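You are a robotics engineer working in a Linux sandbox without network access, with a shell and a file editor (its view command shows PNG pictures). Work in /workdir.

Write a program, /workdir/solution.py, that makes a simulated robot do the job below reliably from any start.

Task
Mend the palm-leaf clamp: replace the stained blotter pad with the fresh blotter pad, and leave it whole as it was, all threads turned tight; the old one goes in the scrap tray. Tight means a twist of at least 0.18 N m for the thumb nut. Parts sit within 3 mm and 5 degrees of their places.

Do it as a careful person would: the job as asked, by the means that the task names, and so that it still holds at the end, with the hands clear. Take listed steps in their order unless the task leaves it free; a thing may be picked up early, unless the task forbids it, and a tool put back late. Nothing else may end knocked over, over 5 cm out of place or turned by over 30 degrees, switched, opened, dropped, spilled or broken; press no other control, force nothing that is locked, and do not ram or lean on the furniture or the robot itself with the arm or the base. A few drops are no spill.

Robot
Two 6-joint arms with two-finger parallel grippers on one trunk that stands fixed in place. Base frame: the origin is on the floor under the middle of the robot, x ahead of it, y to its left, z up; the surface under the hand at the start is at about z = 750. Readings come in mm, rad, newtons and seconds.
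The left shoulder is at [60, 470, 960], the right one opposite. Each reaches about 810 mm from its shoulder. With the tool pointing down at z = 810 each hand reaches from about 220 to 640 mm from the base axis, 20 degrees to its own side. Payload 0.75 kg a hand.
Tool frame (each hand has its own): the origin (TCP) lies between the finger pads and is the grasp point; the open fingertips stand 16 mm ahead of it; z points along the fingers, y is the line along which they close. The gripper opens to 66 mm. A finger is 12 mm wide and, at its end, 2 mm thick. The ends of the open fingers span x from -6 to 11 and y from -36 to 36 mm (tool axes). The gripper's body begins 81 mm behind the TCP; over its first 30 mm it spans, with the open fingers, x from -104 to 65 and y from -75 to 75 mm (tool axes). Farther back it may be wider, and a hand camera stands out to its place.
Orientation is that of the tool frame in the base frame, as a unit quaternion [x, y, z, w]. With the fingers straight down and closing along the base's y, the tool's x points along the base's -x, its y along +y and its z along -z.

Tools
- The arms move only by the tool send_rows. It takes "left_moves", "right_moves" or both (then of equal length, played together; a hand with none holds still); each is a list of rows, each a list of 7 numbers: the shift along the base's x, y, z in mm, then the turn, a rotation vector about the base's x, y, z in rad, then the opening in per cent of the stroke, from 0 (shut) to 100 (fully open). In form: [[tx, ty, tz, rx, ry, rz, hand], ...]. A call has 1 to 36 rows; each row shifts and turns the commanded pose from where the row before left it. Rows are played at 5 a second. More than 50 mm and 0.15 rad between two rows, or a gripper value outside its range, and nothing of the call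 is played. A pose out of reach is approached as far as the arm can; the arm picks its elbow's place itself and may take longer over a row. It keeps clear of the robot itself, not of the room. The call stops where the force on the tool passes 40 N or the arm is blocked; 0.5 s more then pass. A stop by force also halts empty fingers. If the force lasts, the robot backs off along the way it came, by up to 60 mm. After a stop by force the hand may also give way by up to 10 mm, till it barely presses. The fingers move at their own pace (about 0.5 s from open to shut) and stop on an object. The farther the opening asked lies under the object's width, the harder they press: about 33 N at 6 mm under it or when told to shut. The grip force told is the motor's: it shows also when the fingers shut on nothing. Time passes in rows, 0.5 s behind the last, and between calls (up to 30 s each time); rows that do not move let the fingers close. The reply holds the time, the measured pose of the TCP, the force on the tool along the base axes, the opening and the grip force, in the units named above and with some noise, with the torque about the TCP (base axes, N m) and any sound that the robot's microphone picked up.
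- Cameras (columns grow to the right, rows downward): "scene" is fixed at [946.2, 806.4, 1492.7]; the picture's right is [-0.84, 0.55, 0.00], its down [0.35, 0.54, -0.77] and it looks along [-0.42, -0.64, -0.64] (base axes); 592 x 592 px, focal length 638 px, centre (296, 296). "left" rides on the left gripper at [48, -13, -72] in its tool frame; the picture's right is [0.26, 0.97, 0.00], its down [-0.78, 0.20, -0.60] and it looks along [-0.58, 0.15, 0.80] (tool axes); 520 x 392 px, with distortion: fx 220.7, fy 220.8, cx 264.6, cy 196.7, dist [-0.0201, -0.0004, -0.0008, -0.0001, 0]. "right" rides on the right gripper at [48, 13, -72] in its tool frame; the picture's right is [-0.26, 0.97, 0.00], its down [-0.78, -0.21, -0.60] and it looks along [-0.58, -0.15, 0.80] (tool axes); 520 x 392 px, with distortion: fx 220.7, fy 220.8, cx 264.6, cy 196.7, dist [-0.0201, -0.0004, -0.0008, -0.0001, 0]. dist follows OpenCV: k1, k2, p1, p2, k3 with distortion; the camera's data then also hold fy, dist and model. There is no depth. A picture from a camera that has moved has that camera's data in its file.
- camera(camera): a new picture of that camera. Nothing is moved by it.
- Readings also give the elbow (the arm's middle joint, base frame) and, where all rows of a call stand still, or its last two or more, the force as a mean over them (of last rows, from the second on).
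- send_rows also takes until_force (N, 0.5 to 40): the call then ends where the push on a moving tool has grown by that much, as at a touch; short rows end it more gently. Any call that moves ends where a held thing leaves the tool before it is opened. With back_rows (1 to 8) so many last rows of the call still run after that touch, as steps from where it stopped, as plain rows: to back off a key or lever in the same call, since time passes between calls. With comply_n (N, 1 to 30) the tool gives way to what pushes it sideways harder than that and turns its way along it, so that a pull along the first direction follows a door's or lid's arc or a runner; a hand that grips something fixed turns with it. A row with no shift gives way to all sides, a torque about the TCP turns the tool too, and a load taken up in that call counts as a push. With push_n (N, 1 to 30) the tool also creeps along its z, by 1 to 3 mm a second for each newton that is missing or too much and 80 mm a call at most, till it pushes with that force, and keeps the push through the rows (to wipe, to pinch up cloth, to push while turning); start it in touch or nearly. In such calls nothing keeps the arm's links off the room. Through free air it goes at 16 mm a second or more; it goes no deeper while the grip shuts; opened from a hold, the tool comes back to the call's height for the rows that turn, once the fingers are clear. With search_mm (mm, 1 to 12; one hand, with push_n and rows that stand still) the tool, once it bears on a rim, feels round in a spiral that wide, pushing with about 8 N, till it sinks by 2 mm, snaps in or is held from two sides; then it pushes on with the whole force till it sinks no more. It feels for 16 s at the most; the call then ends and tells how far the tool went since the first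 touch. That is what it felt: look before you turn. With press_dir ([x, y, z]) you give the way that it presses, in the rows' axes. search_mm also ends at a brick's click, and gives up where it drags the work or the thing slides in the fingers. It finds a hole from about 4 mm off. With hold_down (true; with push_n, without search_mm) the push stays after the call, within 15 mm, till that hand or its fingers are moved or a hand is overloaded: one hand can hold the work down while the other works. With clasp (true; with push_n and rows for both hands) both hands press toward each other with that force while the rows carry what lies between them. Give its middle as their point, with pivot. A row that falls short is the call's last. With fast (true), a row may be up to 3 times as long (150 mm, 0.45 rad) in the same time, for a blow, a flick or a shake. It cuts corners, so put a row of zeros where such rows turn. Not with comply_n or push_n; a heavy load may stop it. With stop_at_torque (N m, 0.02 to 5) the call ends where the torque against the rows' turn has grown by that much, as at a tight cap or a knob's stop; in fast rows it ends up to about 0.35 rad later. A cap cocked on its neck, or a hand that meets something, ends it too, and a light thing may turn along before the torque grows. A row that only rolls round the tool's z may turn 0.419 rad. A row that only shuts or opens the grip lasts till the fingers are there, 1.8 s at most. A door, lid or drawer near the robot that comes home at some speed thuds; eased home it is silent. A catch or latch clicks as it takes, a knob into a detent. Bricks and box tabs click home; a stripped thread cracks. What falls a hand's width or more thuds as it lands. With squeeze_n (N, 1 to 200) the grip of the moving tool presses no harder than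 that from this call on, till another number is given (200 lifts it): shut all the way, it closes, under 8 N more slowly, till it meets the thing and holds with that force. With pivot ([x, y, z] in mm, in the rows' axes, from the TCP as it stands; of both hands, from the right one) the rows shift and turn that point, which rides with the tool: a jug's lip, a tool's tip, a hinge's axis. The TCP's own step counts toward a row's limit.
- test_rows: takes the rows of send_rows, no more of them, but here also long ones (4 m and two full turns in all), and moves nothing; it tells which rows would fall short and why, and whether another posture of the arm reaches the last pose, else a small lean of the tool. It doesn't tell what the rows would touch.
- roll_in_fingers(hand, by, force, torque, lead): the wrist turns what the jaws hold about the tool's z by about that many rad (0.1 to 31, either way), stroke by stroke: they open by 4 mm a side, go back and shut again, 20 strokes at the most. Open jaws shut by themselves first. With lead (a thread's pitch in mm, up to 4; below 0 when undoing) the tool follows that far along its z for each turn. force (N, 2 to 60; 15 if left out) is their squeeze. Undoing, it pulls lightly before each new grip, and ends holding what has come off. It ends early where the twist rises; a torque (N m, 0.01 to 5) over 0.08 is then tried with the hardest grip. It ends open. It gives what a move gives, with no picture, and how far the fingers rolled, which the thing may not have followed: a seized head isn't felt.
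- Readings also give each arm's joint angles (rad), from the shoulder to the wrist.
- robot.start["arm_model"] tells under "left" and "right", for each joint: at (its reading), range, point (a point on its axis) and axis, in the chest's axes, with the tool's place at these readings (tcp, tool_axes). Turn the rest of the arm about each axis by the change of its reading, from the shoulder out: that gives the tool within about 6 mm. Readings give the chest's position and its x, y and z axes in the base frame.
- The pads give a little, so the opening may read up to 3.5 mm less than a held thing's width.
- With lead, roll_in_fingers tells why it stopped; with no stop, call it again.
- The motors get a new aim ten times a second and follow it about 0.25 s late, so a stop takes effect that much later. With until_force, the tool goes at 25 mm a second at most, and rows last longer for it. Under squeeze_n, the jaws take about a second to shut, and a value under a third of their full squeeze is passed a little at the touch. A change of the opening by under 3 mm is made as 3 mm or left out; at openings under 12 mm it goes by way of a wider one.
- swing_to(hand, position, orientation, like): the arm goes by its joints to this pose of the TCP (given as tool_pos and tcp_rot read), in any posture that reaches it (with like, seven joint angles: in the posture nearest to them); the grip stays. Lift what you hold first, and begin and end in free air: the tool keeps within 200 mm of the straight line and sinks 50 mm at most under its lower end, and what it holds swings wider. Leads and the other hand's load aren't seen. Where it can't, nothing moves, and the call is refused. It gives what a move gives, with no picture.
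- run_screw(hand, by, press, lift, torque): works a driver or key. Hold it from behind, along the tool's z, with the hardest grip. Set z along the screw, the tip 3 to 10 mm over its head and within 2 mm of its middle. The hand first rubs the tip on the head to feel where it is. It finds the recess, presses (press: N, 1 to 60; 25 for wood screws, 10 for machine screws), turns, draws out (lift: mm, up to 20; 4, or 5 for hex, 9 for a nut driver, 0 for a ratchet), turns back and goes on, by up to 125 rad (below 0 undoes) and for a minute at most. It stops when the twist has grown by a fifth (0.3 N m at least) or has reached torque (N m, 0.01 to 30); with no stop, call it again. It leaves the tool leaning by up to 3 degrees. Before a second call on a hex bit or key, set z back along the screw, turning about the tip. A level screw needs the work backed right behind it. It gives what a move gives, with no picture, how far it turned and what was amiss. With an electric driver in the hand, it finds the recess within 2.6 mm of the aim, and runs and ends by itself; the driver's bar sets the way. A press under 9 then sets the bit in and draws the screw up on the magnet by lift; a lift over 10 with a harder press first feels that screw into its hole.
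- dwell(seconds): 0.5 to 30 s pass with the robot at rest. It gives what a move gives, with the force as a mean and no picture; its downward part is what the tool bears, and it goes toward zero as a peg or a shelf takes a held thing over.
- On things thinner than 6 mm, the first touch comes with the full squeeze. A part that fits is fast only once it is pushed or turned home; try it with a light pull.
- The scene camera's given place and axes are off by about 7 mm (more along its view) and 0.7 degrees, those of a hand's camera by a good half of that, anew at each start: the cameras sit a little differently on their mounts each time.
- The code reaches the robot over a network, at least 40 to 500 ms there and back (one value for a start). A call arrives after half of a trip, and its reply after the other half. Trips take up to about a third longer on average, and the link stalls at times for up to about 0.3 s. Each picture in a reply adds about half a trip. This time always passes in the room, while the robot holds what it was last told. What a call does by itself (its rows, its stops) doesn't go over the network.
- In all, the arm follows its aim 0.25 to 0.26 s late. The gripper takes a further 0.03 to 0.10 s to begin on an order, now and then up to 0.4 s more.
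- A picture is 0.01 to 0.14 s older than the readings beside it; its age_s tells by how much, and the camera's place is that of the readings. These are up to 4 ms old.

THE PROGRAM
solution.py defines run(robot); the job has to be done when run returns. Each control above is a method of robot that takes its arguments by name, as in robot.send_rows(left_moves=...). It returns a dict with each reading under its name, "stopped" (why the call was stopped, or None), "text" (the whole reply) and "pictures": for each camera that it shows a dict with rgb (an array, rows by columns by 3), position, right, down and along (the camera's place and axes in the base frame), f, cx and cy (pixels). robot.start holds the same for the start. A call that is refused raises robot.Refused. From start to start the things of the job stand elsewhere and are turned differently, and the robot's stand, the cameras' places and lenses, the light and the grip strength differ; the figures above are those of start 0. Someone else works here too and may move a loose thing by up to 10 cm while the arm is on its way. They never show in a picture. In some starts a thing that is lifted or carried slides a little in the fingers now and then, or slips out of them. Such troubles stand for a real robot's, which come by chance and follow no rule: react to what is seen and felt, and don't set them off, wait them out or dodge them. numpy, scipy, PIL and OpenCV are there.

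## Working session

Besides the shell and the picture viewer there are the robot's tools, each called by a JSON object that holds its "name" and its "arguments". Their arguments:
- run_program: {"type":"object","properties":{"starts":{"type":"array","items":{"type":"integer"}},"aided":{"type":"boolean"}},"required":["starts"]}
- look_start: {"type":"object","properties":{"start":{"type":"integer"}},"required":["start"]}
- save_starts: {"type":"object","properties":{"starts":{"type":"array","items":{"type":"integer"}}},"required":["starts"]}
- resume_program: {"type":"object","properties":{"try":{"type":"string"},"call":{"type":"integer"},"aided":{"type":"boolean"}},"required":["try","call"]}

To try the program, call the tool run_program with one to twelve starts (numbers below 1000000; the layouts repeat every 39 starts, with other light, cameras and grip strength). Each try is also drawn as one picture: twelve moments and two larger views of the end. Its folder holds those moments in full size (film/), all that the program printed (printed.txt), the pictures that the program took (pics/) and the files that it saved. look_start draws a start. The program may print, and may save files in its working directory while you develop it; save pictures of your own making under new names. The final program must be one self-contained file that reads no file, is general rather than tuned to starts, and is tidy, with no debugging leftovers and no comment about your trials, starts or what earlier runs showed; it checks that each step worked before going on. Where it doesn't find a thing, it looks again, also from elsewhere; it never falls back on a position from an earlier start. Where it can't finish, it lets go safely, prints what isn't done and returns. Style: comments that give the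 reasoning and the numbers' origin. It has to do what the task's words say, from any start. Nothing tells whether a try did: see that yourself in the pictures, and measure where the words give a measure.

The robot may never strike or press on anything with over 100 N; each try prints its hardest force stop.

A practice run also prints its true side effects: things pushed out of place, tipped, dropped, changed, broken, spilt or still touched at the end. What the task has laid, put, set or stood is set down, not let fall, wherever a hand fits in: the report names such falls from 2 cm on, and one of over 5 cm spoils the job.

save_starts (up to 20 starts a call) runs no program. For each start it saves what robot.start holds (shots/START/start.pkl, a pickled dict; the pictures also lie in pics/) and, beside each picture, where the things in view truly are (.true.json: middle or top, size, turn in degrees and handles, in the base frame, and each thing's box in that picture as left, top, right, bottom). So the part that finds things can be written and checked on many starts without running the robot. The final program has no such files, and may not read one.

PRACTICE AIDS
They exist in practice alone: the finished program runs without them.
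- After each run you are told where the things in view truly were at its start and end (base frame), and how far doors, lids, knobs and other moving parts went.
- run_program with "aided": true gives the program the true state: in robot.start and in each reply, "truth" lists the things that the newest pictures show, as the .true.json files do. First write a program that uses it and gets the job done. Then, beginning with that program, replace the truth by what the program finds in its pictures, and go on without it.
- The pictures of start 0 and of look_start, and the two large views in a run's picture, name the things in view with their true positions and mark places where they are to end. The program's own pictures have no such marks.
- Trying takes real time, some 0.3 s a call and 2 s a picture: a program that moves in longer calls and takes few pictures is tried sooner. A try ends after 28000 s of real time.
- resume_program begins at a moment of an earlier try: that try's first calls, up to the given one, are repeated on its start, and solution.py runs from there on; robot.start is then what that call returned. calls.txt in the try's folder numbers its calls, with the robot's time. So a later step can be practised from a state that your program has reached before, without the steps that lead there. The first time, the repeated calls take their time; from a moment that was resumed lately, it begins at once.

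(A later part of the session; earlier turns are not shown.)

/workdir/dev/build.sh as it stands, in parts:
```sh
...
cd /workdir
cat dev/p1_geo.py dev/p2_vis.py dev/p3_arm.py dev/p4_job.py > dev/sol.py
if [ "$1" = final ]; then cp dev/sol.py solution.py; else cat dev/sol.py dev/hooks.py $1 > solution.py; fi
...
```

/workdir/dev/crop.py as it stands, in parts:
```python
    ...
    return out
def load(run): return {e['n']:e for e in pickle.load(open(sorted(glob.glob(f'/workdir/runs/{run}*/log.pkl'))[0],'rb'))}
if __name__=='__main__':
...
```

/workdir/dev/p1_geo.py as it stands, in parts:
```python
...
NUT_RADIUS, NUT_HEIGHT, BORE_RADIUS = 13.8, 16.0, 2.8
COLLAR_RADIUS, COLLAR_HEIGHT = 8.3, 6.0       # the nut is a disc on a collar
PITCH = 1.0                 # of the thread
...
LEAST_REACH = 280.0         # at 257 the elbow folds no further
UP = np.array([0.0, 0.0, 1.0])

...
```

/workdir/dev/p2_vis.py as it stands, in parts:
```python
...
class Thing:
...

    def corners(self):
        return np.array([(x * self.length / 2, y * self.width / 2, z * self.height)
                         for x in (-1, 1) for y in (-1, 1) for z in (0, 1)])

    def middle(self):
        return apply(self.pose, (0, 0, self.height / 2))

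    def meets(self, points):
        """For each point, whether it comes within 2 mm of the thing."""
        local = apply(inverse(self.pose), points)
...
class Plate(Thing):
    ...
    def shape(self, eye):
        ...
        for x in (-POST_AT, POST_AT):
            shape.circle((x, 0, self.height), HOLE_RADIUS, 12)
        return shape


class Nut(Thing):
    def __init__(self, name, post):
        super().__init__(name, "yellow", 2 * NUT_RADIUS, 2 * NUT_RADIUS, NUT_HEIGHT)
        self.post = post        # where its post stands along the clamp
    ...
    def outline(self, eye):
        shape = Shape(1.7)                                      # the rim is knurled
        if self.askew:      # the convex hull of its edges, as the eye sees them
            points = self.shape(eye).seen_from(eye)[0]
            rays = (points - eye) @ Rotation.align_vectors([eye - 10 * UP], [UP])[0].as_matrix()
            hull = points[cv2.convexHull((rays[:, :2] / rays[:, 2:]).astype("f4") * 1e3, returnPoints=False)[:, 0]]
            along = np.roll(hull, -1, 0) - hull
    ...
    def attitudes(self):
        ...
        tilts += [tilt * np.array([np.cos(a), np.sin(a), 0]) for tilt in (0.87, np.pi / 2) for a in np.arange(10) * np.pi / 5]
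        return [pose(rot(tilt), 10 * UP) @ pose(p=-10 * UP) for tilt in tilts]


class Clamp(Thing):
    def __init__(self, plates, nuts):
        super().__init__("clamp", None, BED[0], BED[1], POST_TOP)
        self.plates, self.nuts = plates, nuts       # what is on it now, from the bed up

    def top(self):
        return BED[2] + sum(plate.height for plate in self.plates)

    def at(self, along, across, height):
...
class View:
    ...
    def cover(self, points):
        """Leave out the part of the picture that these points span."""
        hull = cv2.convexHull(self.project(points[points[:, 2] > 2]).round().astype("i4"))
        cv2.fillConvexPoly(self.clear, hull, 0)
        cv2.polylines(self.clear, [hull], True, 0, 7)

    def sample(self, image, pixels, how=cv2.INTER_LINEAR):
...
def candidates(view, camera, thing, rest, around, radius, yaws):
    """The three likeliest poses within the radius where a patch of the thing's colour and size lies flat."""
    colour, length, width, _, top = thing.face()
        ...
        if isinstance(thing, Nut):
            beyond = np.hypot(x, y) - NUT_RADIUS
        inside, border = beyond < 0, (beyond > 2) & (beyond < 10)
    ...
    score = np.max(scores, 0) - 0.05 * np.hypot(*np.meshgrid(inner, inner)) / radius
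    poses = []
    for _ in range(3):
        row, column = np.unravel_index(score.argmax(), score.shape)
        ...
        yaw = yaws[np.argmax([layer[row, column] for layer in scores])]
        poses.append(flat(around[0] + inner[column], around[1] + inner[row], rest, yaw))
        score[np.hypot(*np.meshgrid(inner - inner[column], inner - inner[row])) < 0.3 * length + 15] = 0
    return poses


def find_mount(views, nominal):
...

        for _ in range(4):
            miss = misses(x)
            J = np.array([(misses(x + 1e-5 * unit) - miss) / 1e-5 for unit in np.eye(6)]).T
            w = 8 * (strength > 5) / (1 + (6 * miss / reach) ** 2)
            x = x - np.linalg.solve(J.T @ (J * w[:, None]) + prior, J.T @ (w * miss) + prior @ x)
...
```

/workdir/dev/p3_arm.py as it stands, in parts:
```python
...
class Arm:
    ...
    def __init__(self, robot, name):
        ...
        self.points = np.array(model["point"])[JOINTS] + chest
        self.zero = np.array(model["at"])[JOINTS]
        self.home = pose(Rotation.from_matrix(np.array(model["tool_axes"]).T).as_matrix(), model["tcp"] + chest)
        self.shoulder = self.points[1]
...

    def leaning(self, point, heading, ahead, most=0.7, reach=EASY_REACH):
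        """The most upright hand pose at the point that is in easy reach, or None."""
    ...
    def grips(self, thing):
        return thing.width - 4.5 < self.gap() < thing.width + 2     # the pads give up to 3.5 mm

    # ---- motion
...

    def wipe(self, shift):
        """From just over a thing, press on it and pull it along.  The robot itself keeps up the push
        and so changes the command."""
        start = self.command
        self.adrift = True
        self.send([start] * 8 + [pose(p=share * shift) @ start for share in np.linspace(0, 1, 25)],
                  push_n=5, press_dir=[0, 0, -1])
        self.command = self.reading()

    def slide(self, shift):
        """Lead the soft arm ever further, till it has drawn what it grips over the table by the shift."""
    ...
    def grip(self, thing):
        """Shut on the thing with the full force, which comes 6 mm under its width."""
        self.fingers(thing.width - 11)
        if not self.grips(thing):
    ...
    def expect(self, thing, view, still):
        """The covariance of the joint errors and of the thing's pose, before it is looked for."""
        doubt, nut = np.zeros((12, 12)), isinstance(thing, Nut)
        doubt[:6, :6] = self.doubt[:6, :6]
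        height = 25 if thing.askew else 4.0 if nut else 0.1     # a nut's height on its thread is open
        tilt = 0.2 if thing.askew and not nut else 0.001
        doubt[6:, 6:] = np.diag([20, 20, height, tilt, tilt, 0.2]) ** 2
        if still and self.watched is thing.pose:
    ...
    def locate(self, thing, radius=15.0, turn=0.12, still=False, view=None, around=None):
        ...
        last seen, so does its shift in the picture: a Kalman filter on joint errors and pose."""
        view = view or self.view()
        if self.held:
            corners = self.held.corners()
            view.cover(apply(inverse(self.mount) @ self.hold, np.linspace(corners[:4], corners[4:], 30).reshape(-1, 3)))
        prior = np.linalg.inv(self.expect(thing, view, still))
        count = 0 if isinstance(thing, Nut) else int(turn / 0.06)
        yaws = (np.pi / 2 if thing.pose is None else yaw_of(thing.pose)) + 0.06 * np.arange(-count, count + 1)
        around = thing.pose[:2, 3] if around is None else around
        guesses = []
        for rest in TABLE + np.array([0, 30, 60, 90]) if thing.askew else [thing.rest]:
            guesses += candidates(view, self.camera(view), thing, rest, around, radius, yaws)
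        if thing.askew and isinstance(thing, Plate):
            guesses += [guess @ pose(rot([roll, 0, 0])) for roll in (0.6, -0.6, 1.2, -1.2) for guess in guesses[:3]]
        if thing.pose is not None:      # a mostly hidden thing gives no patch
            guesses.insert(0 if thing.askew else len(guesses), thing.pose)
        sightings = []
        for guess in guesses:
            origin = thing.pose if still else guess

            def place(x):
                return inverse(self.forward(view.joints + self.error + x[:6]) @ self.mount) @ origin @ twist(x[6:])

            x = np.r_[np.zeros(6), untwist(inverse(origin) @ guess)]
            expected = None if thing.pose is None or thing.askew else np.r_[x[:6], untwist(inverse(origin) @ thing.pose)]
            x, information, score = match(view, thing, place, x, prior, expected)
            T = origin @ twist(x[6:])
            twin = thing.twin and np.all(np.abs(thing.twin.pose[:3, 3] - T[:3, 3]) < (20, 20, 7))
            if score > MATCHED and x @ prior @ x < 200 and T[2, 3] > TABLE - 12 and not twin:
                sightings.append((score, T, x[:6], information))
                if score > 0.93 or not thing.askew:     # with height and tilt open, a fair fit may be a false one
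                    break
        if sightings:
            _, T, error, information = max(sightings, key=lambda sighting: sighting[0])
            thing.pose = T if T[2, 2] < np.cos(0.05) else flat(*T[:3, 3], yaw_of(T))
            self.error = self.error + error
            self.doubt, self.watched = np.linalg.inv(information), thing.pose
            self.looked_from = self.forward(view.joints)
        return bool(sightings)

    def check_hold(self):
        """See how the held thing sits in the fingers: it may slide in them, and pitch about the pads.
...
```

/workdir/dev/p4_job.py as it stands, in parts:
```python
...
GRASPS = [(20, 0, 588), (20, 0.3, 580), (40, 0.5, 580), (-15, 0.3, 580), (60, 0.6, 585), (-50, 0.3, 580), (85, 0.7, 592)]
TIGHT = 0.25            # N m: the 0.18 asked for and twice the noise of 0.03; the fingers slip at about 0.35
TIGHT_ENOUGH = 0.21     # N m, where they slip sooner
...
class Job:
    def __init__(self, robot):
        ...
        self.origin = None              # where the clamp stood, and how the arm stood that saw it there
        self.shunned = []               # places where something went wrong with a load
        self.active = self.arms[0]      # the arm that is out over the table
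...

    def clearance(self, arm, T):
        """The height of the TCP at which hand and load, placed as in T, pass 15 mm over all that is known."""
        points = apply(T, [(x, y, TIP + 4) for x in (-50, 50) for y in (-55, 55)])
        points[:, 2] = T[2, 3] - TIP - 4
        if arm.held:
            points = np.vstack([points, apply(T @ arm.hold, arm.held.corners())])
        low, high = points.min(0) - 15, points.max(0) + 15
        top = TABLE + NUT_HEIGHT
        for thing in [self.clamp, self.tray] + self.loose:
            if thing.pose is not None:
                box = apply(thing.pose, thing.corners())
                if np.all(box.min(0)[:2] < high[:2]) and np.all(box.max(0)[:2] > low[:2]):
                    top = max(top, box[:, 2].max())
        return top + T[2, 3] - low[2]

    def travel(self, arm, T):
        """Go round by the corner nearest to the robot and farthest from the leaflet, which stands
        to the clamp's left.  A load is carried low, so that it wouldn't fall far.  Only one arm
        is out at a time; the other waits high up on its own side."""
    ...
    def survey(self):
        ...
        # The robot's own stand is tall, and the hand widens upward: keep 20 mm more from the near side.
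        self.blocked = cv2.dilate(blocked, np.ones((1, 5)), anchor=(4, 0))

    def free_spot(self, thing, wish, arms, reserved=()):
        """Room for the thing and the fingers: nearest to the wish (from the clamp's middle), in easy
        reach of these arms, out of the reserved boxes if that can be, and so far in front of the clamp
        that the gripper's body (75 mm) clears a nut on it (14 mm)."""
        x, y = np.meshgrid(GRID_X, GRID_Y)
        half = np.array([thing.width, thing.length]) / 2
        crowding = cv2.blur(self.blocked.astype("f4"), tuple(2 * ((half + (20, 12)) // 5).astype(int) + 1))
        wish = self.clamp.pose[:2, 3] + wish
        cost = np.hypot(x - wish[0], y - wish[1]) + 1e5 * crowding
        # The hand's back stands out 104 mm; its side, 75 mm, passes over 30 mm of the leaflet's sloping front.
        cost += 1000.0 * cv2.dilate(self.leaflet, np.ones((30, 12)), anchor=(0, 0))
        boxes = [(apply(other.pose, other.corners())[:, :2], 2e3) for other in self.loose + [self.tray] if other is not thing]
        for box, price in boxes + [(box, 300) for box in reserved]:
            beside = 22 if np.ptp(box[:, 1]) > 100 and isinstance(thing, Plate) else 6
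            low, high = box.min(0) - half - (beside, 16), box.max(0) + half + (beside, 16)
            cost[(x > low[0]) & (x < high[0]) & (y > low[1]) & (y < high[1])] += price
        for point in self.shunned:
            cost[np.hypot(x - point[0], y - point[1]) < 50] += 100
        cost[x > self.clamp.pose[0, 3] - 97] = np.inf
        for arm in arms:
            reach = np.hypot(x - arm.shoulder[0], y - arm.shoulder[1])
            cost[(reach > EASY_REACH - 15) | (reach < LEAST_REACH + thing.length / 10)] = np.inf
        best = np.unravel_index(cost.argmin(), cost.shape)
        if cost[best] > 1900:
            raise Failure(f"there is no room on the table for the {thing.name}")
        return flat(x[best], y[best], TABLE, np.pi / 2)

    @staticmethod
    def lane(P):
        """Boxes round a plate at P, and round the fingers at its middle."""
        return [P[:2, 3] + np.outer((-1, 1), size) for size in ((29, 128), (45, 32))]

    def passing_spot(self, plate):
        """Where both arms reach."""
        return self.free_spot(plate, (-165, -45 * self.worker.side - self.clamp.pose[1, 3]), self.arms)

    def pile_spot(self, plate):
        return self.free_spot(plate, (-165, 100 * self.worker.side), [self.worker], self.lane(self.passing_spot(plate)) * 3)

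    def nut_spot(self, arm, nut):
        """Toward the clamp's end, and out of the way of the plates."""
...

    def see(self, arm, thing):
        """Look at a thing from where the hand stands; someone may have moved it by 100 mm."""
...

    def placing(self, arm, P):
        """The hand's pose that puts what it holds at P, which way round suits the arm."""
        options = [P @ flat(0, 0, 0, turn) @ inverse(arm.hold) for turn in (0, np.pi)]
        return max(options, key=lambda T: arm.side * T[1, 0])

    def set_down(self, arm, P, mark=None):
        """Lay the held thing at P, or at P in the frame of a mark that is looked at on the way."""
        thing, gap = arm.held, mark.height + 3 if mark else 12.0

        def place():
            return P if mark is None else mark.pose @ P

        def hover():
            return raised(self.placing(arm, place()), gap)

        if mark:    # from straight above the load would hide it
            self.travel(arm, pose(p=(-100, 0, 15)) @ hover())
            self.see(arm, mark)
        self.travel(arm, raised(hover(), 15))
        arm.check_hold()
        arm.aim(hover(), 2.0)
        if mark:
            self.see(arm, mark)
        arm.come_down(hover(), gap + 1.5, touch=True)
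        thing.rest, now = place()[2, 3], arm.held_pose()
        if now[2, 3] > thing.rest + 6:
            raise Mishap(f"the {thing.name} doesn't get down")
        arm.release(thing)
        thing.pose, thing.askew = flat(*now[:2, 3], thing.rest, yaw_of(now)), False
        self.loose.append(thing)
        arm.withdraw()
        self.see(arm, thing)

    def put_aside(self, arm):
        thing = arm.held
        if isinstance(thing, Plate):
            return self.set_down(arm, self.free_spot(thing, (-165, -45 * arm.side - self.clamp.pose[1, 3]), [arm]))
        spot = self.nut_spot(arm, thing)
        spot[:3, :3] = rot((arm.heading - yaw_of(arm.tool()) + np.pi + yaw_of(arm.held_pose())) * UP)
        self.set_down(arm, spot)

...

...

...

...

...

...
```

View /workdir/v/a.png

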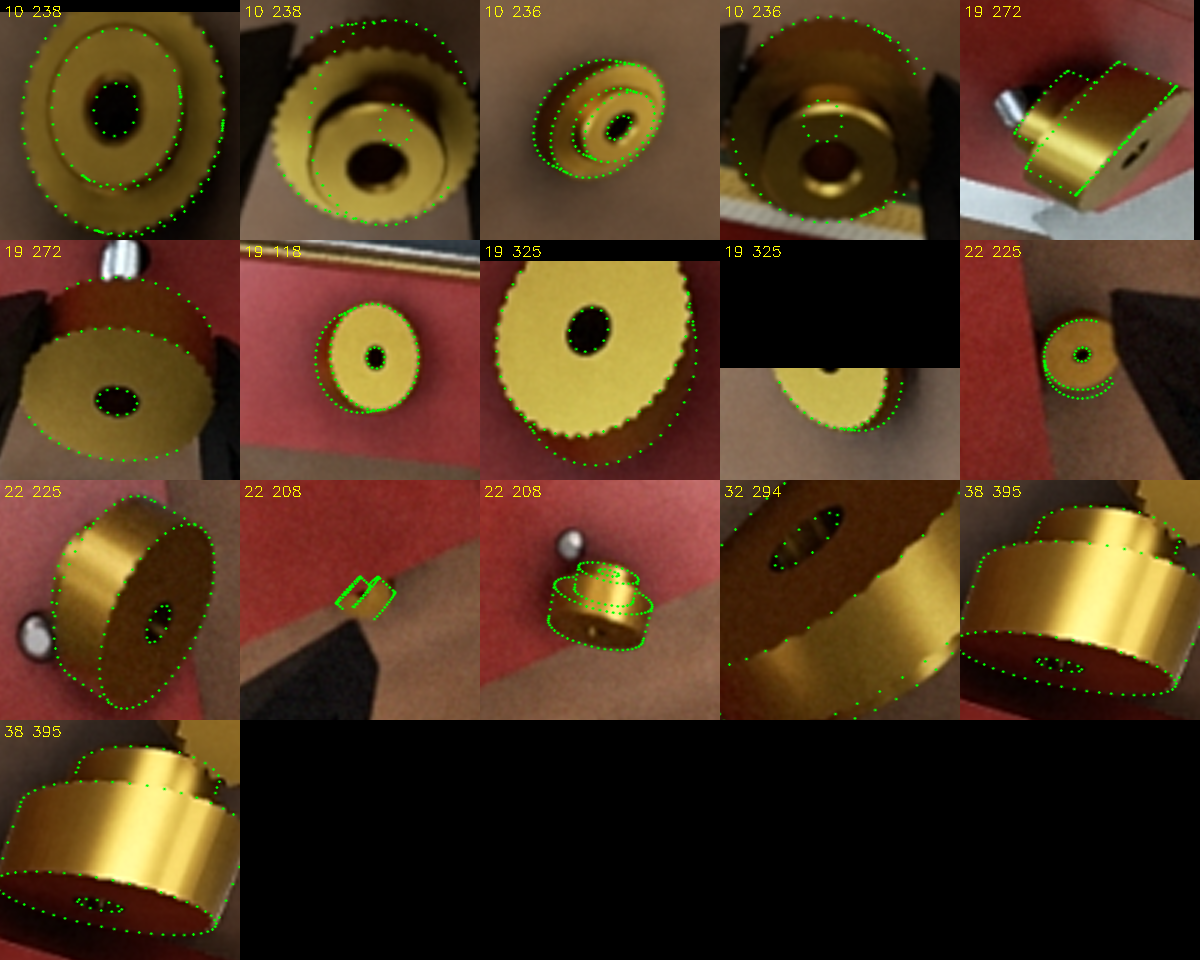

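```bash
cd /workdir && python - <<'E'
import pickle
s=pickle.load(open('shots/0/start.pkl','rb')); print(s['arm_model']['left']['range'], s['arm_model']['right']['range'])
E
cat > dev/ed.py <<'E'
g,v,r,j='dev/p1_geo.py','dev/p2_vis.py','dev/p3_arm.py','dev/p4_job.py'
def sub(f,a,b):
    s=open(f).read(); assert s.count(a)==1,(f,a[:80],s.count(a)); open(f,'w').write(s.replace(a,b))
def cut(f,a,z,b):
    """replace from the start of a up to (not including) z"""
    s=open(f).read(); assert s.count(a)==1,(f,a[:80],s.count(a)); i=s.index(a); k=s.index(z,i+1); open(f,'w').write(s[:i]+b+s[k:])
E
python - <<'E'
import sys; sys.path.insert(0,'dev')
from ed import *
sub(g,'8.3, 6.0','8.7, 6.0')
sub(g,'''UP = np.array''','''STAND = (160.0, TABLE + 83)     # the robot's own stand reaches so far forward and so high
UP = np.array''')
# ---- vision
sub(v,'''        shape = Shape(1.7)
        shape.circle((0, 0, NUT_HEIGHT), BORE_RADIUS, 12)
        if self.askew:
            shape.circle((0, 0, 0), BORE_RADIUS, 12)
''','''        shape = Shape(0.6 + 110 / np.linalg.norm(eye) if self.askew else 1.7)
        shape.circle((0, 0, NUT_HEIGHT), BORE_RADIUS, 12)
        if self.askew:
            shape.circle((0, 0, 0), BORE_RADIUS + 0.4, 12)
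''')
sub(v,'''        return [pose(rot(tilt), 10 * UP) @ pose(p=-10 * UP) for tilt in tilts]
''','''        return [pose(rot(tilt), 10 * UP) @ pose(p=-10 * UP) for tilt in tilts]

    def meets(self, points):
        return np.linalg.norm(points - self.middle(), axis=1) < NUT_RADIUS + 3

    @staticmethod
    def foot(P):
        """The height of its lowest point, if it stands at P."""
        edges = np.array([(0, COLLAR_RADIUS), (COLLAR_HEIGHT, NUT_RADIUS), (NUT_HEIGHT, NUT_RADIUS)])
        return P[2, 3] + np.min(edges @ (P[2, 2], -np.hypot(*P[:2, 2])))
''')
sub(v,'''            shape.circle((x, 0, self.height), HOLE_RADIUS, 12)
        return shape
''','''            shape.circle((x, 0, self.height), HOLE_RADIUS, 12)
        return shape

    def attitudes(self):
        """It may lean on something with either long edge."""
        return [pose(rot([roll, 0, 0])) for roll in (0.0, 0.6, -0.6, 1.2, -1.2)]
''')
sub(v,'''    def middle(self):
''','''    def hull(self):
        """Points all along its long edges, which the lens bends."""
        return np.linspace(*self.corners().reshape(2, 4, 3), 30).reshape(-1, 3)

    def middle(self):
''')
sub(v,'''        hull = cv2.convexHull(self.project(points[points[:, 2] > 2]).round().astype("i4"))
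        cv2.fillConvexPoly(self.clear, hull, 0)
        cv2.polylines(self.clear, [hull], True, 0, 7)
''','''        if np.any(points[:, 2] > 2):
            hull = cv2.convexHull(self.project(points[points[:, 2] > 2]).round().astype("i4"))
            cv2.fillConvexPoly(self.clear, hull, 0)
            cv2.polylines(self.clear, [hull], True, 0, 7)
''')
sub(v,'''"""The three likeliest poses within the radius where a patch of the thing's colour and size lies flat."""''',
      '''"""Scores and poses of the three likeliest patches of the thing's colour and size within the radius."""''')
sub(v,'beyond = np.hypot(x, y) - NUT_RADIUS','beyond = np.hypot(x, y) - width / 2')
sub(v,'''    poses = []
    for _ in range(3):''','''    patches = []
    for _ in range(3):''')
sub(v,'''        poses.append(flat(around[0] + inner[column], around[1] + inner[row], rest, yaw))''','''        patches.append((score[row, column], flat(around[0] + inner[column], around[1] + inner[row], rest, yaw)))''')
sub(v,'''15] = 0
    return poses''','''15] = 0
    return patches''')
# ---- arm
sub(r,'''        self.zero = np.array(model["at"])[JOINTS]
''','''        self.zero, self.ranges = np.array(model["at"])[JOINTS], np.array(model["range"])[JOINTS]
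''')
sub(r,'''    def leaning(self,''','''    def reaches(self, T):
        """Whether the arm can take the pose; the hand's roll has a full turn, and is left out."""
        if not LEAST_REACH - 15 < self.stretch(T) < FULL_REACH:
            return False
        joints = self.path([T], np.inf, self.zero)[-1]
        return np.all((np.abs(joints - self.ranges.mean(1)) < np.ptp(self.ranges, axis=1) / 2 - 0.08)[:5])

    def leaning(self,''')
sub(r,'''        return thing.width - 4.5 < self.gap() < thing.width + 2     # the pads give up to 3.5 mm
''','''        return thing.narrowest() - 4.5 < self.gap() < thing.width + 2       # the pads give up to 3.5 mm
''')
sub(r,'self.fingers(thing.width - 11)','self.fingers(thing.narrowest() - 11)')
sub(v,'''    def corners(self):
        return np.array(''','''    def narrowest(self):
        """The least width by which the fingers may get it."""
        return self.width

    def corners(self):
        return np.array(''')
sub(v,'''    def meets(self, points):
        return np.linalg.norm''','''    def narrowest(self):
        return self.height if self.askew else self.width

    def meets(self, points):
        return np.linalg.norm''')
cut(r,'''    def wipe(self, shift):''','''    def slide(self''','''    def wipe(self, shift):
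        """From just over a thing, press on it and pull it along.  The robot itself keeps up the push,
        and so changes the command's height."""
        start, height = self.command, self.reading()[2, 3]
        self.adrift = True
        self.send([start] * 8 + [pose(p=share * shift) @ start for share in np.linspace(0, 1, 25)],
                  push_n=4, press_dir=[0, 0, -1])
        self.command = raised(self.command, self.reading()[2, 3] - height)

''')
sub(r,'''        doubt, nut = np.zeros((12, 12)), isinstance(thing, Nut)
        doubt[:6, :6] = self.doubt[:6, :6]
        height = 25 if thing.askew else 4.0 if nut else 0.1     # a nut's height on its thread is open
        tilt = 0.2 if thing.askew and not nut else 0.001
''','''        doubt = np.zeros((12, 12))
        doubt[:6, :6] = self.doubt[:6, :6]
        height = 25 if thing.askew else 4.0 if isinstance(thing, Nut) else 0.1      # a nut's height on its thread is open
        tilt = 0.2 if thing.askew else 0.001
''')
cut(r,'''        view = view or self.view()
        if self.held:''','''    def check_hold''','''        view = view or self.view()
        if self.held:
            view.cover(apply(inverse(self.mount) @ self.hold, self.held.hull()))
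        if thing.askew and thing.twin:
            view.cover(apply(inverse(self.camera(view)) @ thing.twin.pose, thing.twin.hull()))
        prior = np.linalg.inv(self.expect(thing, view, still))
        count = 0 if isinstance(thing, Nut) else int(turn / 0.06)
        yaws = (np.pi / 2 if thing.pose is None else yaw_of(thing.pose)) + 0.06 * np.arange(-count, count + 1)
        around = thing.pose[:2, 3] if around is None else around
        patches = []
        for rest in TABLE + np.array([0, 30, 60, 90]) if thing.askew else [thing.rest]:
            patches += candidates(view, self.camera(view), thing, rest, around, radius, yaws)
        guesses = [guess for _, guess in sorted(patches, key=lambda patch: -patch[0])[:4]]
        if thing.askew:
            guesses = [thing.pose] + [guess @ attitude for guess in guesses for attitude in thing.attitudes()]
        elif thing.pose is not None:        # a mostly hidden thing gives no patch
            guesses.append(thing.pose)
        sightings = []
        for guess in guesses:
            origin = thing.pose if still else guess

            def place(x):
                return inverse(self.forward(view.joints + self.error + x[:6]) @ self.mount) @ origin @ twist(x[6:])

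            x = np.r_[np.zeros(6), untwist(inverse(origin) @ guess)]
            expected = None if thing.pose is None or thing.askew else np.r_[x[:6], untwist(inverse(origin) @ thing.pose)]
            x, information, score = match(view, thing, place, x, prior, expected)
            T = origin @ twist(x[6:])
            twin = thing.twin and np.all(np.abs(thing.twin.pose[:3, 3] - T[:3, 3]) < (20, 20, 7))
            if score > MATCHED and x @ prior @ x < 200 and T[2, 3] > TABLE - 12 and not twin:
                # Upside down, a nut shows all the edges of an upright one, and more.
                sightings.append((score + 0.06 * (T[2, 2] < -0.9), T, x[:6], information))
                # With height and tilt open a fair fit may be a false one, unless it bears out the last.
                if not thing.askew or guess is thing.pose and score > 0.9 and radius < 20:
                    break
        if sightings:
            _, T, error, information = max(sightings, key=lambda sighting: sighting[0])
            thing.pose = T if T[2, 2] < np.cos(0.05) else flat(*T[:3, 3], yaw_of(T))
            self.error = self.error + error
            self.doubt, self.watched = np.linalg.inv(information), thing.pose
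            self.looked_from = self.forward(view.joints)
        return bool(sightings)

''')
# ---- job
sub(j,'''TIGHT = 0.25''','''# Ways to take a loose nut, best first: the share of the arm's own heading, and the lean.
NUT_GRASPS = [(1, 0.0), (0, 0.0), (0.5, 0.0), (0, 0.25), (0.5, 0.25), (1, 0.25), (1.5, 0.0), (0, 0.45), (2, 0.0)]
LEANS = (-0.55, 0.8)    # beyond these the hand's back or its camera would come within 20 mm of the table
TIGHT = 0.25''')
sub(j,'''        self.shunned = []   ''','''        self.lanes = []                 # boxes round where the plates will be laid
        self.shunned = []   ''')
cut(j,'''    def clearance(self''','''    def travel(self''','''    def clearance(self, arm, T):
        """The height of the TCP at which hand and load, placed as in T, pass 15 mm over all that is known."""
        points, hand = apply(T, [(x, y, TIP + 4) for x in (-50, 50) for y in (-55, 55)]), apply(T, HAND)
        points[:, 2] = T[2, 3] - TIP - 4
        if arm.held:
            points = np.vstack([points, apply(T @ arm.hold, arm.held.corners())])
        low, high = points.min(0) - 15, points.max(0) + 15
        lift = TABLE + NUT_HEIGHT - low[2]
        for thing in [self.clamp, self.tray] + self.loose:
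            if thing.pose is not None:
                box = apply(thing.pose, thing.corners())
                if np.all(box.min(0)[:2] < high[:2]) and np.all(box.max(0)[:2] > low[:2]):
                    lift = max(lift, box[:, 2].max() - low[2])
                over = np.all((hand > box.min(0) - 15)[:, :2] & (hand < box.max(0) + 15)[:, :2], 1)     # where it leans
                lift = np.max(box[:, 2].max() + 15 - hand[over & (hand[:, 2] < T[2, 3] + 60), 2], initial=lift)
        return T[2, 3] + lift

''')
sub(j,'''        self.blocked = cv2.dilate(blocked, np.ones((1, 5)), anchor=(4, 0))
''','''        self.blocked = cv2.dilate(blocked, np.ones((1, 5)), anchor=(4, 0))
        self.lanes = self.lane(self.passing_spot(self.stained))
        self.lanes += self.lane(self.pile_spot(self.stained))
''')
cut(j,'''    def free_spot(self''','''    def see(self''','''    def free_spot(self, thing, wish, arms, reserved=()):
        """Room for the thing and the fingers: nearest to the wish (from the clamp's middle), in easy reach
        of these arms, and so far in front of the clamp that the gripper's body (75 mm) clears a nut on it
        (14 mm).  What is better avoided, such as the reserved boxes, has a price in mm of way."""
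        x, y = np.meshgrid(GRID_X, GRID_Y)
        half = np.array([thing.width, thing.length]) / 2
        crowding = cv2.blur(self.blocked.astype("f4"), tuple(2 * ((half + (20, 12)) // 5).astype(int) + 1))
        wish = self.clamp.pose[:2, 3] + wish
        cost = np.hypot(x - wish[0], y - wish[1]) + 3e4 * crowding
        # The hand's back stands out 104 mm; its side, 75 mm, passes over 30 mm of the leaflet's sloping front.
        cost += 1000.0 * cv2.dilate(self.leaflet, np.ones((30, 12)), anchor=(0, 0))
        boxes = list(reserved)
        for other in self.loose + [self.tray]:
            if other is not thing:
                box = apply(other.pose, other.corners())[:, :2]
                beside = 22 if isinstance(thing, Plate) and not isinstance(other, Nut) else 6
                boxes += [(box, (3, 3), np.inf), (box, (beside, 16), 1500)]
        for box, margin, price in boxes:
            low, high = box.min(0) - half - margin, box.max(0) + half + margin
            cost[(x > low[0]) & (x < high[0]) & (y > low[1]) & (y < high[1])] += price
        cost[x > self.clamp.pose[0, 3] - 97] = np.inf
        for arm in arms:
            reach = np.hypot(x - arm.shoulder[0], y - arm.shoulder[1])
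            cost[(reach > EASY_REACH - 15) | (reach < LEAST_REACH + thing.length / 10)] = np.inf
        for box in self.shunned:
            cost[(np.abs(x - box[0]) < half[0] + 20) & (np.abs(y - box[1]) < half[1] + 20)] += 100
        best = np.unravel_index(cost.argmin(), cost.shape)
        if cost[best] > 6000:
            raise Failure(f"there is no room on the table for the {thing.name}")
        return flat(x[best], y[best], TABLE, np.pi / 2)

    @staticmethod
    def lane(P):
        """What to reserve for a plate at P: its own room, and that of the fingers at its middle."""
        return [(P[None, :2, 3], (35, 140), 800), (P[None, :2, 3], (51, 45), 150)]

    def passing_spot(self, plate):
        """Where both arms reach."""
        return self.free_spot(plate, (-170, -45 * self.worker.side - self.clamp.pose[1, 3]), self.arms)

    def pile_spot(self, plate):
        return self.free_spot(plate, (-170, 100 * self.worker.side), [self.worker], self.lanes[:2])

    def nut_spot(self, arm, nut):
        """In reach of the arm that will put it on, out of the lanes, and if it can be, not where a plate
        would land that slipped on its way from the posts."""
        owner = self.nearest(self.clamp.at(nut.post, 0, 0)[:3, 3])
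        landing = self.clamp.pose[None, :2, 3], (120, 130), 130
        return self.free_spot(nut, (-110, 110 * owner.side), [arm, owner], self.lanes + [landing])

    def tipping_spot(self, arm, nut):
        """Where the hand has room to lean fully either way."""
        for aside in (0, 30, -30, 60, -60, 100, 150):
            for back in (140, 170, 115, 200):
                spot = self.free_spot(nut, (-back, aside * arm.side), [arm])
                if all(self.has_room(arm, self.nut_grasp(spot, arm.heading, lean), nut, 10) for lean in LEANS):
                    return spot
        raise Mishap(f"there is no room to tip the {nut.name} up")

    def has_room(self, arm, G, thing, spare=0):
        """Whether the open hand can get to G, and there is clear of all but the thing, with so much to
        spare at its sides.  The last 4 mm of the fingers may come close to what the thing lies on."""
        points = apply(G, HAND + spare * np.sign(HAND) * (1, 1, 0))[HAND[:, 2] < TIP - 4]
        others = [other for other in [self.clamp, self.tray] + self.loose if other is not thing]
        rows = np.searchsorted(GRID_Y[:-1], points[:, 1] - 10)
        columns = np.searchsorted(GRID_X[:-1], points[:, 0] - 0.35 * (points[:, 2] - TABLE))
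        return (points[:, 2].min() > TABLE - 2 and not np.all(points[:, ::2] < STAND, 1).any()
                and not self.leaflet[rows, columns].any() and not any(other.meets(points).any() for other in others)
                and arm.reaches(G))

''')
cut(j,'''    def placing(self''','''    # ---- plates''','''    def placing(self, arm, P):
        """The hand's pose that puts what it holds at P; a plate, which way round suits the arm."""
        turns = (0, np.pi) if isinstance(arm.held, Plate) else (0,)
        return max([P @ flat(0, 0, 0, turn) @ inverse(arm.hold) for turn in turns], key=lambda T: arm.side * T[1, 0])

    def set_down(self, arm, P, mark=None):
        """Lay the held thing at P, or at P in the frame of a mark that is looked at on the way."""
        thing, gap = arm.held, mark.height + 3 if mark else 12.0

        def place():
            return P if mark is None else mark.pose @ P

        def hover():
            return raised(self.placing(arm, place()), gap)

        if mark:    # from straight above the load would hide it
            self.travel(arm, pose(p=(-100, 0, 15)) @ hover())
            self.see(arm, mark)
        self.travel(arm, raised(hover(), 15))
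        arm.check_hold()
        arm.aim(hover(), 2.0)
        if mark:
            self.see(arm, mark)
        arm.come_down(hover(), gap + 1.5, touch=True)
        thing.rest, thing.pose = place()[2, 3], arm.held_pose()
        if thing.pose[2, 3] > thing.rest + 6:
            raise Mishap(f"the {thing.name} doesn't get down")
        arm.release(thing)
        thing.askew &= isinstance(thing, Nut)       # a nut may topple, and has yet to be seen upright
        if not thing.askew:
            thing.pose = flat(*thing.pose[:2, 3], thing.rest, yaw_of(thing.pose))
        self.loose.append(thing)
        arm.withdraw()
        self.see(arm, thing)

    def put_aside(self, arm):
        """Lay the held thing on a free spot; a nut as nearly upright as the hand can lean."""
        thing = arm.held
        if isinstance(thing, Plate):
            return self.set_down(arm, self.free_spot(thing, (-170, -45 * arm.side - self.clamp.pose[1, 3]), [arm]))
        spot = (self.nut_spot if arm.held_pose()[2, 2] > 0.95 else self.tipping_spot)(arm, thing)
        lean = np.clip(np.arctan2(-arm.hold[0, 2], -arm.hold[2, 2]), *LEANS)
        P = hand_pose(np.zeros(3), arm.heading, lean) @ arm.hold
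        P[:3, 3] += spot[:3, 3] - (*apply(P, 8 * UP)[:2], thing.foot(P))
        self.set_down(arm, P)

''')
cut(j,'''    def pull_clear(self''','''    def take_plate(self''','''    def pull_clear(self, arm, plate, lead):
        """Where the fingers can't get round a plate, they press on it and pull it away from the clamp,
        by as much as they need and the soft arm's lead.  The hand turns its narrow side to the clamp
        and leans away from it."""
        heading = (yaw_of(plate.pose) % np.pi) - np.pi / 2
        away = np.array([np.cos(heading), np.sin(heading), 0])
        away *= np.sign(away @ (plate.middle() - self.clamp.pose[:3, 3]))

        def hover():
            sine, cosine = np.abs(plate.pose[2, 1:3]) + 1e-6
            point = plate.middle() + (min(plate.width / sine, plate.height / cosine) / 2 + 8) * UP
            for turn, lean in [(0, 0.25), (0, 0.45), (0, 0.0), (2 * arm.heading, 0.0), (2 * arm.heading, 0.25)]:
                G = hand_pose(point, heading + turn, lean, TIP)
                if self.has_room(arm, G, plate):
                    return G
            raise Mishap(f"the hand can't get at the {plate.name}")

        def frees(way):
            P = flat(*(plate.middle() + way * away)[:2], TABLE, yaw_of(plate.pose))
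            return self.plate_grasp(arm, plate, P) is not None

        self.close_in(arm, plate, hover, 3.0)
        way = next(filter(frees, sorted(range(-62, 70, 5), key=abs)), 30)
        arm.wipe((way + np.sign(way) * lead) * away)
        arm.rise(60, touch=True)
        self.find_again(plate)

''')
sub(j,'''        for _ in range(4):
            if plate in self.loose and self.plate_grasp(arm, plate, plate.pose) is None:
                self.pull_clear(arm, plate)
''','''        for lead in (20, 20, 30, 30):
            if plate in self.loose and self.plate_grasp(arm, plate, plate.pose) is None:
                self.pull_clear(arm, plate, lead)
''')
sub(j,'''        """The hand on a nut at P; the fingertips stay 5 mm over its underside."""
        return hand_pose(P[:3, 3] + (NUT_HEIGHT - 5 + 6 * np.sin(lean)) * UP, heading, lean, NUT_DEPTH)
''','''        """The hand on the middle of the disc of a nut at P; the fingertips stay 3 mm over what that lies on."""
        point = apply(P, (NUT_HEIGHT + COLLAR_HEIGHT) / 2 * UP)
        point[2] = max(point[2], Nut.foot(P) + 8.5) + 6 * abs(np.sin(lean))
        return hand_pose(point, heading, lean, NUT_DEPTH)
''')
cut(j,'''    def take_nut(self''','''    def start_thread(self''','''    def take_nut(self, arm, nut, lean=None):
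        """Take a loose nut, with this lean if one is given, from whichever side has room.  One that has
        toppled is taken across its axis, with the lean from which the hand can tip it up farthest."""
        ways = [(share * arm.heading, slant if lean is None else lean) for share, slant in NUT_GRASPS]
        axis = nut.pose[:3, 2]
        if axis[2] < 0.95:
            toward = np.arctan2(axis[1], axis[0]) if axis[2] > -0.95 else arm.heading
            half_turns = np.round((arm.heading - toward) / np.pi)
            tip = np.arccos(axis[2]) * (-1) ** half_turns
            best = np.clip(np.mean(LEANS) - tip / 2, *LEANS)
            slants = sorted(np.r_[best, -0.3, 0.0, 0.25, 0.45], key=lambda slant: abs(slant - best))
            ways = [(toward + np.pi * half_turns, slant) for slant in slants] + ways
        for way in ways:
            if self.has_room(arm, self.nut_grasp(nut.pose, *way), nut):
                self.approach_nut(arm, nut, *way)
                return self.lift(arm, nut)
        self.lost = nut         # so it is looked at anew, and moved to a better place
        raise Mishap(f"the hand can't get at the {nut.name}")

    def stand_up(self, nut):
        """Bring a fallen nut upright onto a free spot.  Tipped to within 39 degrees, it drops onto its
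        collar; from upside down that takes two goes, by way of its rim."""
        for _ in range(6):
            arm, stood = self.nearest(nut.pose[:3, 3]), nut.pose[2, 2] > 0.95
            self.take_nut(arm, nut)
            self.put_aside(arm)
            if arm.locate(nut, 30) and stood and nut.pose[2, 2] > 0.95:
                nut.askew, nut.rest, nut.pose = False, TABLE, flat(*nut.pose[:2, 3], TABLE, 0.0)
                return
        raise Mishap(f"the {nut.name} doesn't stand up")

''')
sub(j,'''            self.unscrew(arm, nut)
            self.put_aside(arm)
''','''            self.unscrew(arm, nut)
            self.put_aside(arm)
        elif nut.askew:
            self.stand_up(nut)
''')
sub(j,'''        if nut in self.clamp.nuts:
            self.approach_nut(arm, nut, *self.turning(arm, nut)[1:])
        else:
''','''        if nut.askew or nut.turns >= THREAD_TURNS:      # it may have fallen, even onto its post
            self.take_nut_off(nut)
        if nut in self.clamp.nuts:
            self.approach_nut(arm, nut, *self.turning(arm, nut)[1:])
        else:
''')
cut(j,'''    def look_for(self''','''    def empty_hands(self''','''    def look_round(self, things):
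        """Look for the things round where they were: from where the hand is, and then from two sides
        of the first one.  Gives those that aren't seen."""
        arm, (x, y) = self.active, things[0].pose[:2, 3]
        x = np.clip(x - 60, STAND[0] + 70, self.clamp.pose[0, 3] - 110)
        for station in (None, (70 * arm.side, arm.heading), (0, 0.0)):
            if things and station:
                self.travel(arm, hand_pose((x, y + station[0], TABLE + 200), station[1]))
            things = [thing for thing in things if not arm.locate(thing, 130, np.pi / 2 if thing.askew else 0.3)]
        return things

    def find_again(self, thing):
        """A part that has fallen onto its posts is left there.  Elsewhere it may have pushed others about;
        one that it hides is looked for when its turn comes."""
        if isinstance(thing, (Plate, Nut)):
            self.strike_off(thing)
            thing.askew = True
        self.lost = thing
        if self.look_round([thing]):
            arm = self.nearest(thing.pose[:3, 3])
            self.search(thing, [arm, self.other(arm)])
        self.lost = None
        P = inverse(self.clamp.pose) @ thing.pose
        if isinstance(thing, Nut) and P[2, 2] > 0.97 and np.hypot(P[0, 3] - thing.post, P[1, 3]) < 7:
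            thing.askew = False
            self.clamp.nuts.append(thing)
        elif isinstance(thing, Plate) and P[2, 2] > 0.999 and np.all(np.abs(P[:3, 3] - self.clamp.top() * UP) < (9, 9, 5)):
            thing.askew = False
            self.clamp.plates.append(thing)
        elif thing.askew:
            others = [other for other in self.nuts + self.pile[-1:] if other in self.loose
                      and np.all(np.abs(other.middle() - thing.middle())[:2] < (120, (thing.length + other.length) / 2 + 60))]
            self.loose.append(thing)
            for nut in others and self.look_round(others):
                nut.askew = isinstance(nut, Nut)
                self.look_round([nut])
        self.clamp.place_parts()

''')
sub(j,'''            self.find_again(thing)
        if self.blocked is not None:
            self.tidy_up()
''','''            self.find_again(thing)
''')
E
dev/build.sh && for s in 0 22 11; do python dev/mock.py $s 2>&1 | tail -4 | cut -c1-250; done
```

```text
[[-3.05433, 3.05433], [-1.81514, 1.22173], [0.0, 0.0], [0.03491, 3.10669], [-3.05433, 3.05433], [-1.8326, 2.19911], [-3.05433, 3.05433]] [[-3.05433, 3.05433], [-1.81514, 1.22173], [0.0, 0.0], [0.03491, 3.10669], [-3.05433, 3.05433], [-1.8326, 2.19911], [-3.05433, 3.05433]]
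  put pale bundle [409.9  65.4 798. ]
  put top pad [410.1  65.4 811. ]
  put board [410.   65.3 821. ]
643 1225 796 {'left nut': np.float64(-0.2826446672913636), 'right nut': np.float64(-0.3008570131035014)} {'clamp': array([410.,  65., 750.]), 'fresh pad': array([409.8,  65.4, 788. ]), 'scrap tray': array([ 380., -275.,  750.]), 'stained pad': array(
  put pale bundle [410.  -35.3 798. ]
  put top pad [410.  -35.3 811. ]
  put board [410.1 -35.3 821. ]
513 920 667 {'left nut': np.float64(-0.2827753141192325), 'right nut': np.float64(-0.28250724808486344)} {'clamp': array([410., -35., 750.]), 'fresh pad': array([409.9, -35.5, 788. ]), 'scrap tray': array([ 380., -375.,  750.]), 'stained pad': array(
  put pale bundle [509.9 165.4 798. ]
  put top pad [509.9 165.5 811. ]
  put board [510.  165.4 821. ]
643 1219 753 {'left nut': np.float64(-0.28263094791446763), 'right nut': np.float64(-0.29933659435428117)} {'clamp': array([510., 165., 750.]), 'fresh pad': array([509.8, 165.5, 788. ]), 'scrap tray': array([ 480., -175.,  750.]), 'stained pad': arra
```

```bash
cd /workdir && python - <<'E'
import sys; sys.path.insert(0,'dev')
from ed import *
sub(j,'hand[over & (hand[:, 2] < T[2, 3] + 60), 2]','hand[over, 2]')
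sub(j,'''        way = next(filter(frees, sorted(range(-62, 70, 5), key=abs)), 30)
''','''        way = next(filter(frees, [5, 10, 15, 20, 25, 30, 40, -10, -20, 50, 60, -35]), 30)
''')
sub(j,'''        poses = []
        for share in np.linspace(0, 1, int(marks[-1] / 25) + 2):
            poses.append(between(A, T, share))
''','''        # A half turn of the hand has to go by way of the middle of the wrist's range.
        halfway = between(A, T, 0.5) if apart(A, T)[1] < 2.5 else hand_pose(A[:3, 3], arm.heading)
        poses = []
        for share in np.linspace(0, 1, int(marks[-1] / 25) + 3):
            poses.append(between(A, halfway, 2 * share) if share < 0.5 else between(halfway, T, 2 * share - 1))
''')
sub(j,'''            for nut in others and self.look_round(others):
                nut.askew = isinstance(nut, Nut)
                self.look_round([nut])
''','''            for other in others and self.look_round(others):
                if isinstance(other, Nut):
                    other.askew = True
                    self.look_round([other])
''')
E
dev/build.sh; cat > dev/maps.py <<'E'
import sys,glob,pickle; sys.path.insert(0,'/workdir/dev')
import sol; from sol import *
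from mont import mont
Job.look_over=Job.finish; ims=[]
for run in sorted(sum((glob.glob('/workdir/runs/'+a+'*') for a in sys.argv[1:]),[])):
    cks=sorted(glob.glob(run+'/ck_*.pkl'),key=lambda f:int(f.split('_')[-1][:-4]))
    if len(cks)<2: continue
    job=pickle.load(open(cks[1],'rb'))[0]
    if job.blocked is None: continue
    if getattr(job,'leaflet',None) is None:
        job.leaflet=cv2.morphologyEx(job.blocked*((GRID_Y[:,None]>job.clamp.pose[1,3]+160)&(np.cumsum(job.blocked==0,1)>8)),cv2.MORPH_OPEN,np.ones((7,7)))
    for a in job.arms: a.ranges=np.array([[-3.05,3.05],[-1.815,1.22],[.035,3.1],[-3.05,3.05],[-1.83,2.2],[-3.05,3.05]])
    k=2; im=cv2.cvtColor(cv2.resize(255-100*job.blocked-80*job.leaflet,None,fx=k,fy=k,interpolation=0),8)
    px=lambda p:(int((p[0]-GRID_X[0])/5*k+k/2),int((p[1]-GRID_Y[0])/5*k+k/2))
    def box(P,t,c):
        q=apply(P,t.corners())[[0,2,6,4]]; cv2.polylines(im,[np.array([px(p) for p in q])],True,c,1)
    for t in (job.clamp,job.tray,job.fresh): box(t.pose,t,(255,0,0))
    out=[]; rel=lambda S:tuple(int(v) for v in S[:2,3]-job.clamp.pose[:2,3])
    try:
        job.lanes=[]; job.lanes=job.lane(job.passing_spot(job.stained)); job.lanes+=job.lane(job.pile_spot(job.stained))
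        for i,nut in enumerate(job.nuts):
            for arm in job.arms:
                try: S=job.tipping_spot(arm,nut); cv2.circle(im,px(S[:2,3]),2+2*i,(255,0,255),1); out.append((arm.name[0],rel(S)))
                except (Mishap,Failure): out.append((arm.name[0],None))
            arm=job.nearest(nut.pose[:3,3]); S=job.nut_spot(arm,nut); box(S,nut,(0,160,200)); nut.pose=S; job.loose.append(nut); job.clamp.nuts.remove(nut); out.append(rel(S))
        S=job.pile_spot(job.fresh); box(S,job.fresh,(0,0,255)); b=job.clamp.plates[-1]; b.pose=S; job.loose.append(b); out.append(rel(S))
        S=job.passing_spot(job.stained); box(S,job.fresh,(0,160,0)); out.append(rel(S))
    except (Failure,AttributeError) as f: print(run,f)
    print(run[-11:],job.clamp.pose[:2,3].round(),out)
    im=im[::-1].copy(); cv2.putText(im,run.split('/')[-1][9:],(140,15),0,.5,(0,0,255),1); ims.append(im)
mont(ims,7,'/workdir/v/a.png',1.0)
E
python dev/maps.py 027 028
```

```text
/027_start0 [403.  64.] [('l', (-137, 1)), ('r', None), (-102, 36), ('l', (-137, -28)), ('r', None), (-102, -8), (-157, 156), (-152, -113)]
/027_start1 [458. 112.] [('l', (-138, -2)), ('r', (-198, -152)), (-218, 47), ('l', (-138, -2)), ('r', (-198, -152)), (-218, 2), (-168, 107), (-183, -162)]
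027_start11 [510. 161.] [('l', (-140, -1)), ('r', None), (-235, 108), ('l', (-170, -1)), ('r', None), (-220, 38), (-170, 98), (-185, -186)]
027_start12 [409.  12.] [('l', (-138, 27)), ('r', (-138, -62)), (-108, 47), ('l', None), ('r', (-138, -62)), (-108, -147), (-153, 207), (-158, -62)]
027_start14 [450.  59.] [('l', (-140, 0)), ('r', (-170, -99)), (-115, 220), ('l', (-140, 0)), ('r', (-170, -99)), (-220, 100), (-170, 160), (-175, -109)]
027_start22 [406. -37.] [('l', (-140, 102)), ('r', (-140, 2)), (-125, 237), ('l', (-140, 102)), ('r', (-140, 2)), (-110, -107), (-160, -182), (-155, 82)]
027_start29 [453. 161.] [('l', (-138, -1)), ('r', None), (-218, 38), ('l', (-138, -1)), ('r', None), (-218, -6), (-168, 98), (-168, -206)]
/workdir/runs/027_start30 there is no room on the table for the stained pad
027_start30 [401. 161.] [('l', (-116, 0)), ('r', None), (-136, 14), ('l', (-141, -30)), ('r', None), (-171, 14), (-146, -140)]
/027_start4 [409. 111.] [('l', (-139, -1)), ('r', None), (-109, 38), ('l', (-139, -31)), ('r', None), (-109, -6), (-164, 108), (-164, -161)]
/027_start9 [495. 107.] [('l', (-140, -1)), ('r', (-200, -151)), (-110, 188), ('l', (-140, -1)), ('r', (-200, -151)), (-220, 68), (-170, 128), (-190, -141)]
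028_start10 [410. 113.] [('l', (-139, 2)), ('r', None), (-164, 57), ('l', (-139, 2)), ('r', None), (-164, 12), (-99, 42), (-159, -157)]
028_start16 [414.  15.] [('l', (-139, 30)), ('r', (-139, -59)), (-109, 40), ('l', (-169, 100)), ('r', (-139, -59)), (-109, -144), (-159, 205), (-159, -64)]
028_start19 [503. 109.] [('l', (-137, 1)), ('r', None), (-107, 191), ('l', (-137, 1)), ('r', None), (-217, 71), (-167, 131), (-187, -138)]
028_start22 [401. -33.] [('l', (-141, 97)), ('r', (-141, -2)), (-111, 232), ('l', (-141, 97)), ('r', (-141, -2)), (-106, -112), (-156, -187), (-156, 82)]
028_start29 [453. 162.] [('l', (-137, -2)), ('r', None), (-217, 37), ('l', (-137, -2)), ('r', None), (-217, -7), (-167, 97), (-167, -207)]
/028_start3 [465. 119.] [('l', (-140, 1)), ('r', None), (-220, 46), ('l', (-140, 1)), ('r', None), (-220, 1), (-170, 106), (-180, -163)]
028_start32 [407. 157.] [('l', (-141, -2)), ('r', None), (-101, 17), ('l', (-116, -32)), ('r', None), (-101, -27), (-151, 77), (-156, -202)]
028_start38 [455.  63.] [('l', (-140, 1)), ('r', (-200, -98)), (-220, 96), ('l', (-170, 1)), ('r', (-200, -98)), (-220, 51), (-170, 156), (-180, -113)]
/028_start5 [427.  62.] [('l', (-141, -2)), ('r', (-171, -102)), (-111, 52), ('l', (-141, -2)), ('r', (-171, -102)), (-111, 7), (-166, 157), (-166, -112)]
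/workdir/runs/028_start6 there is no room on the table for the stained pad
/028_start6 [402.  63.] [('l', (-141, 2)), ('r', None), (-106, 57), ('l', (-141, 2)), ('r', None), (-141, 97), (-146, -97)]
```

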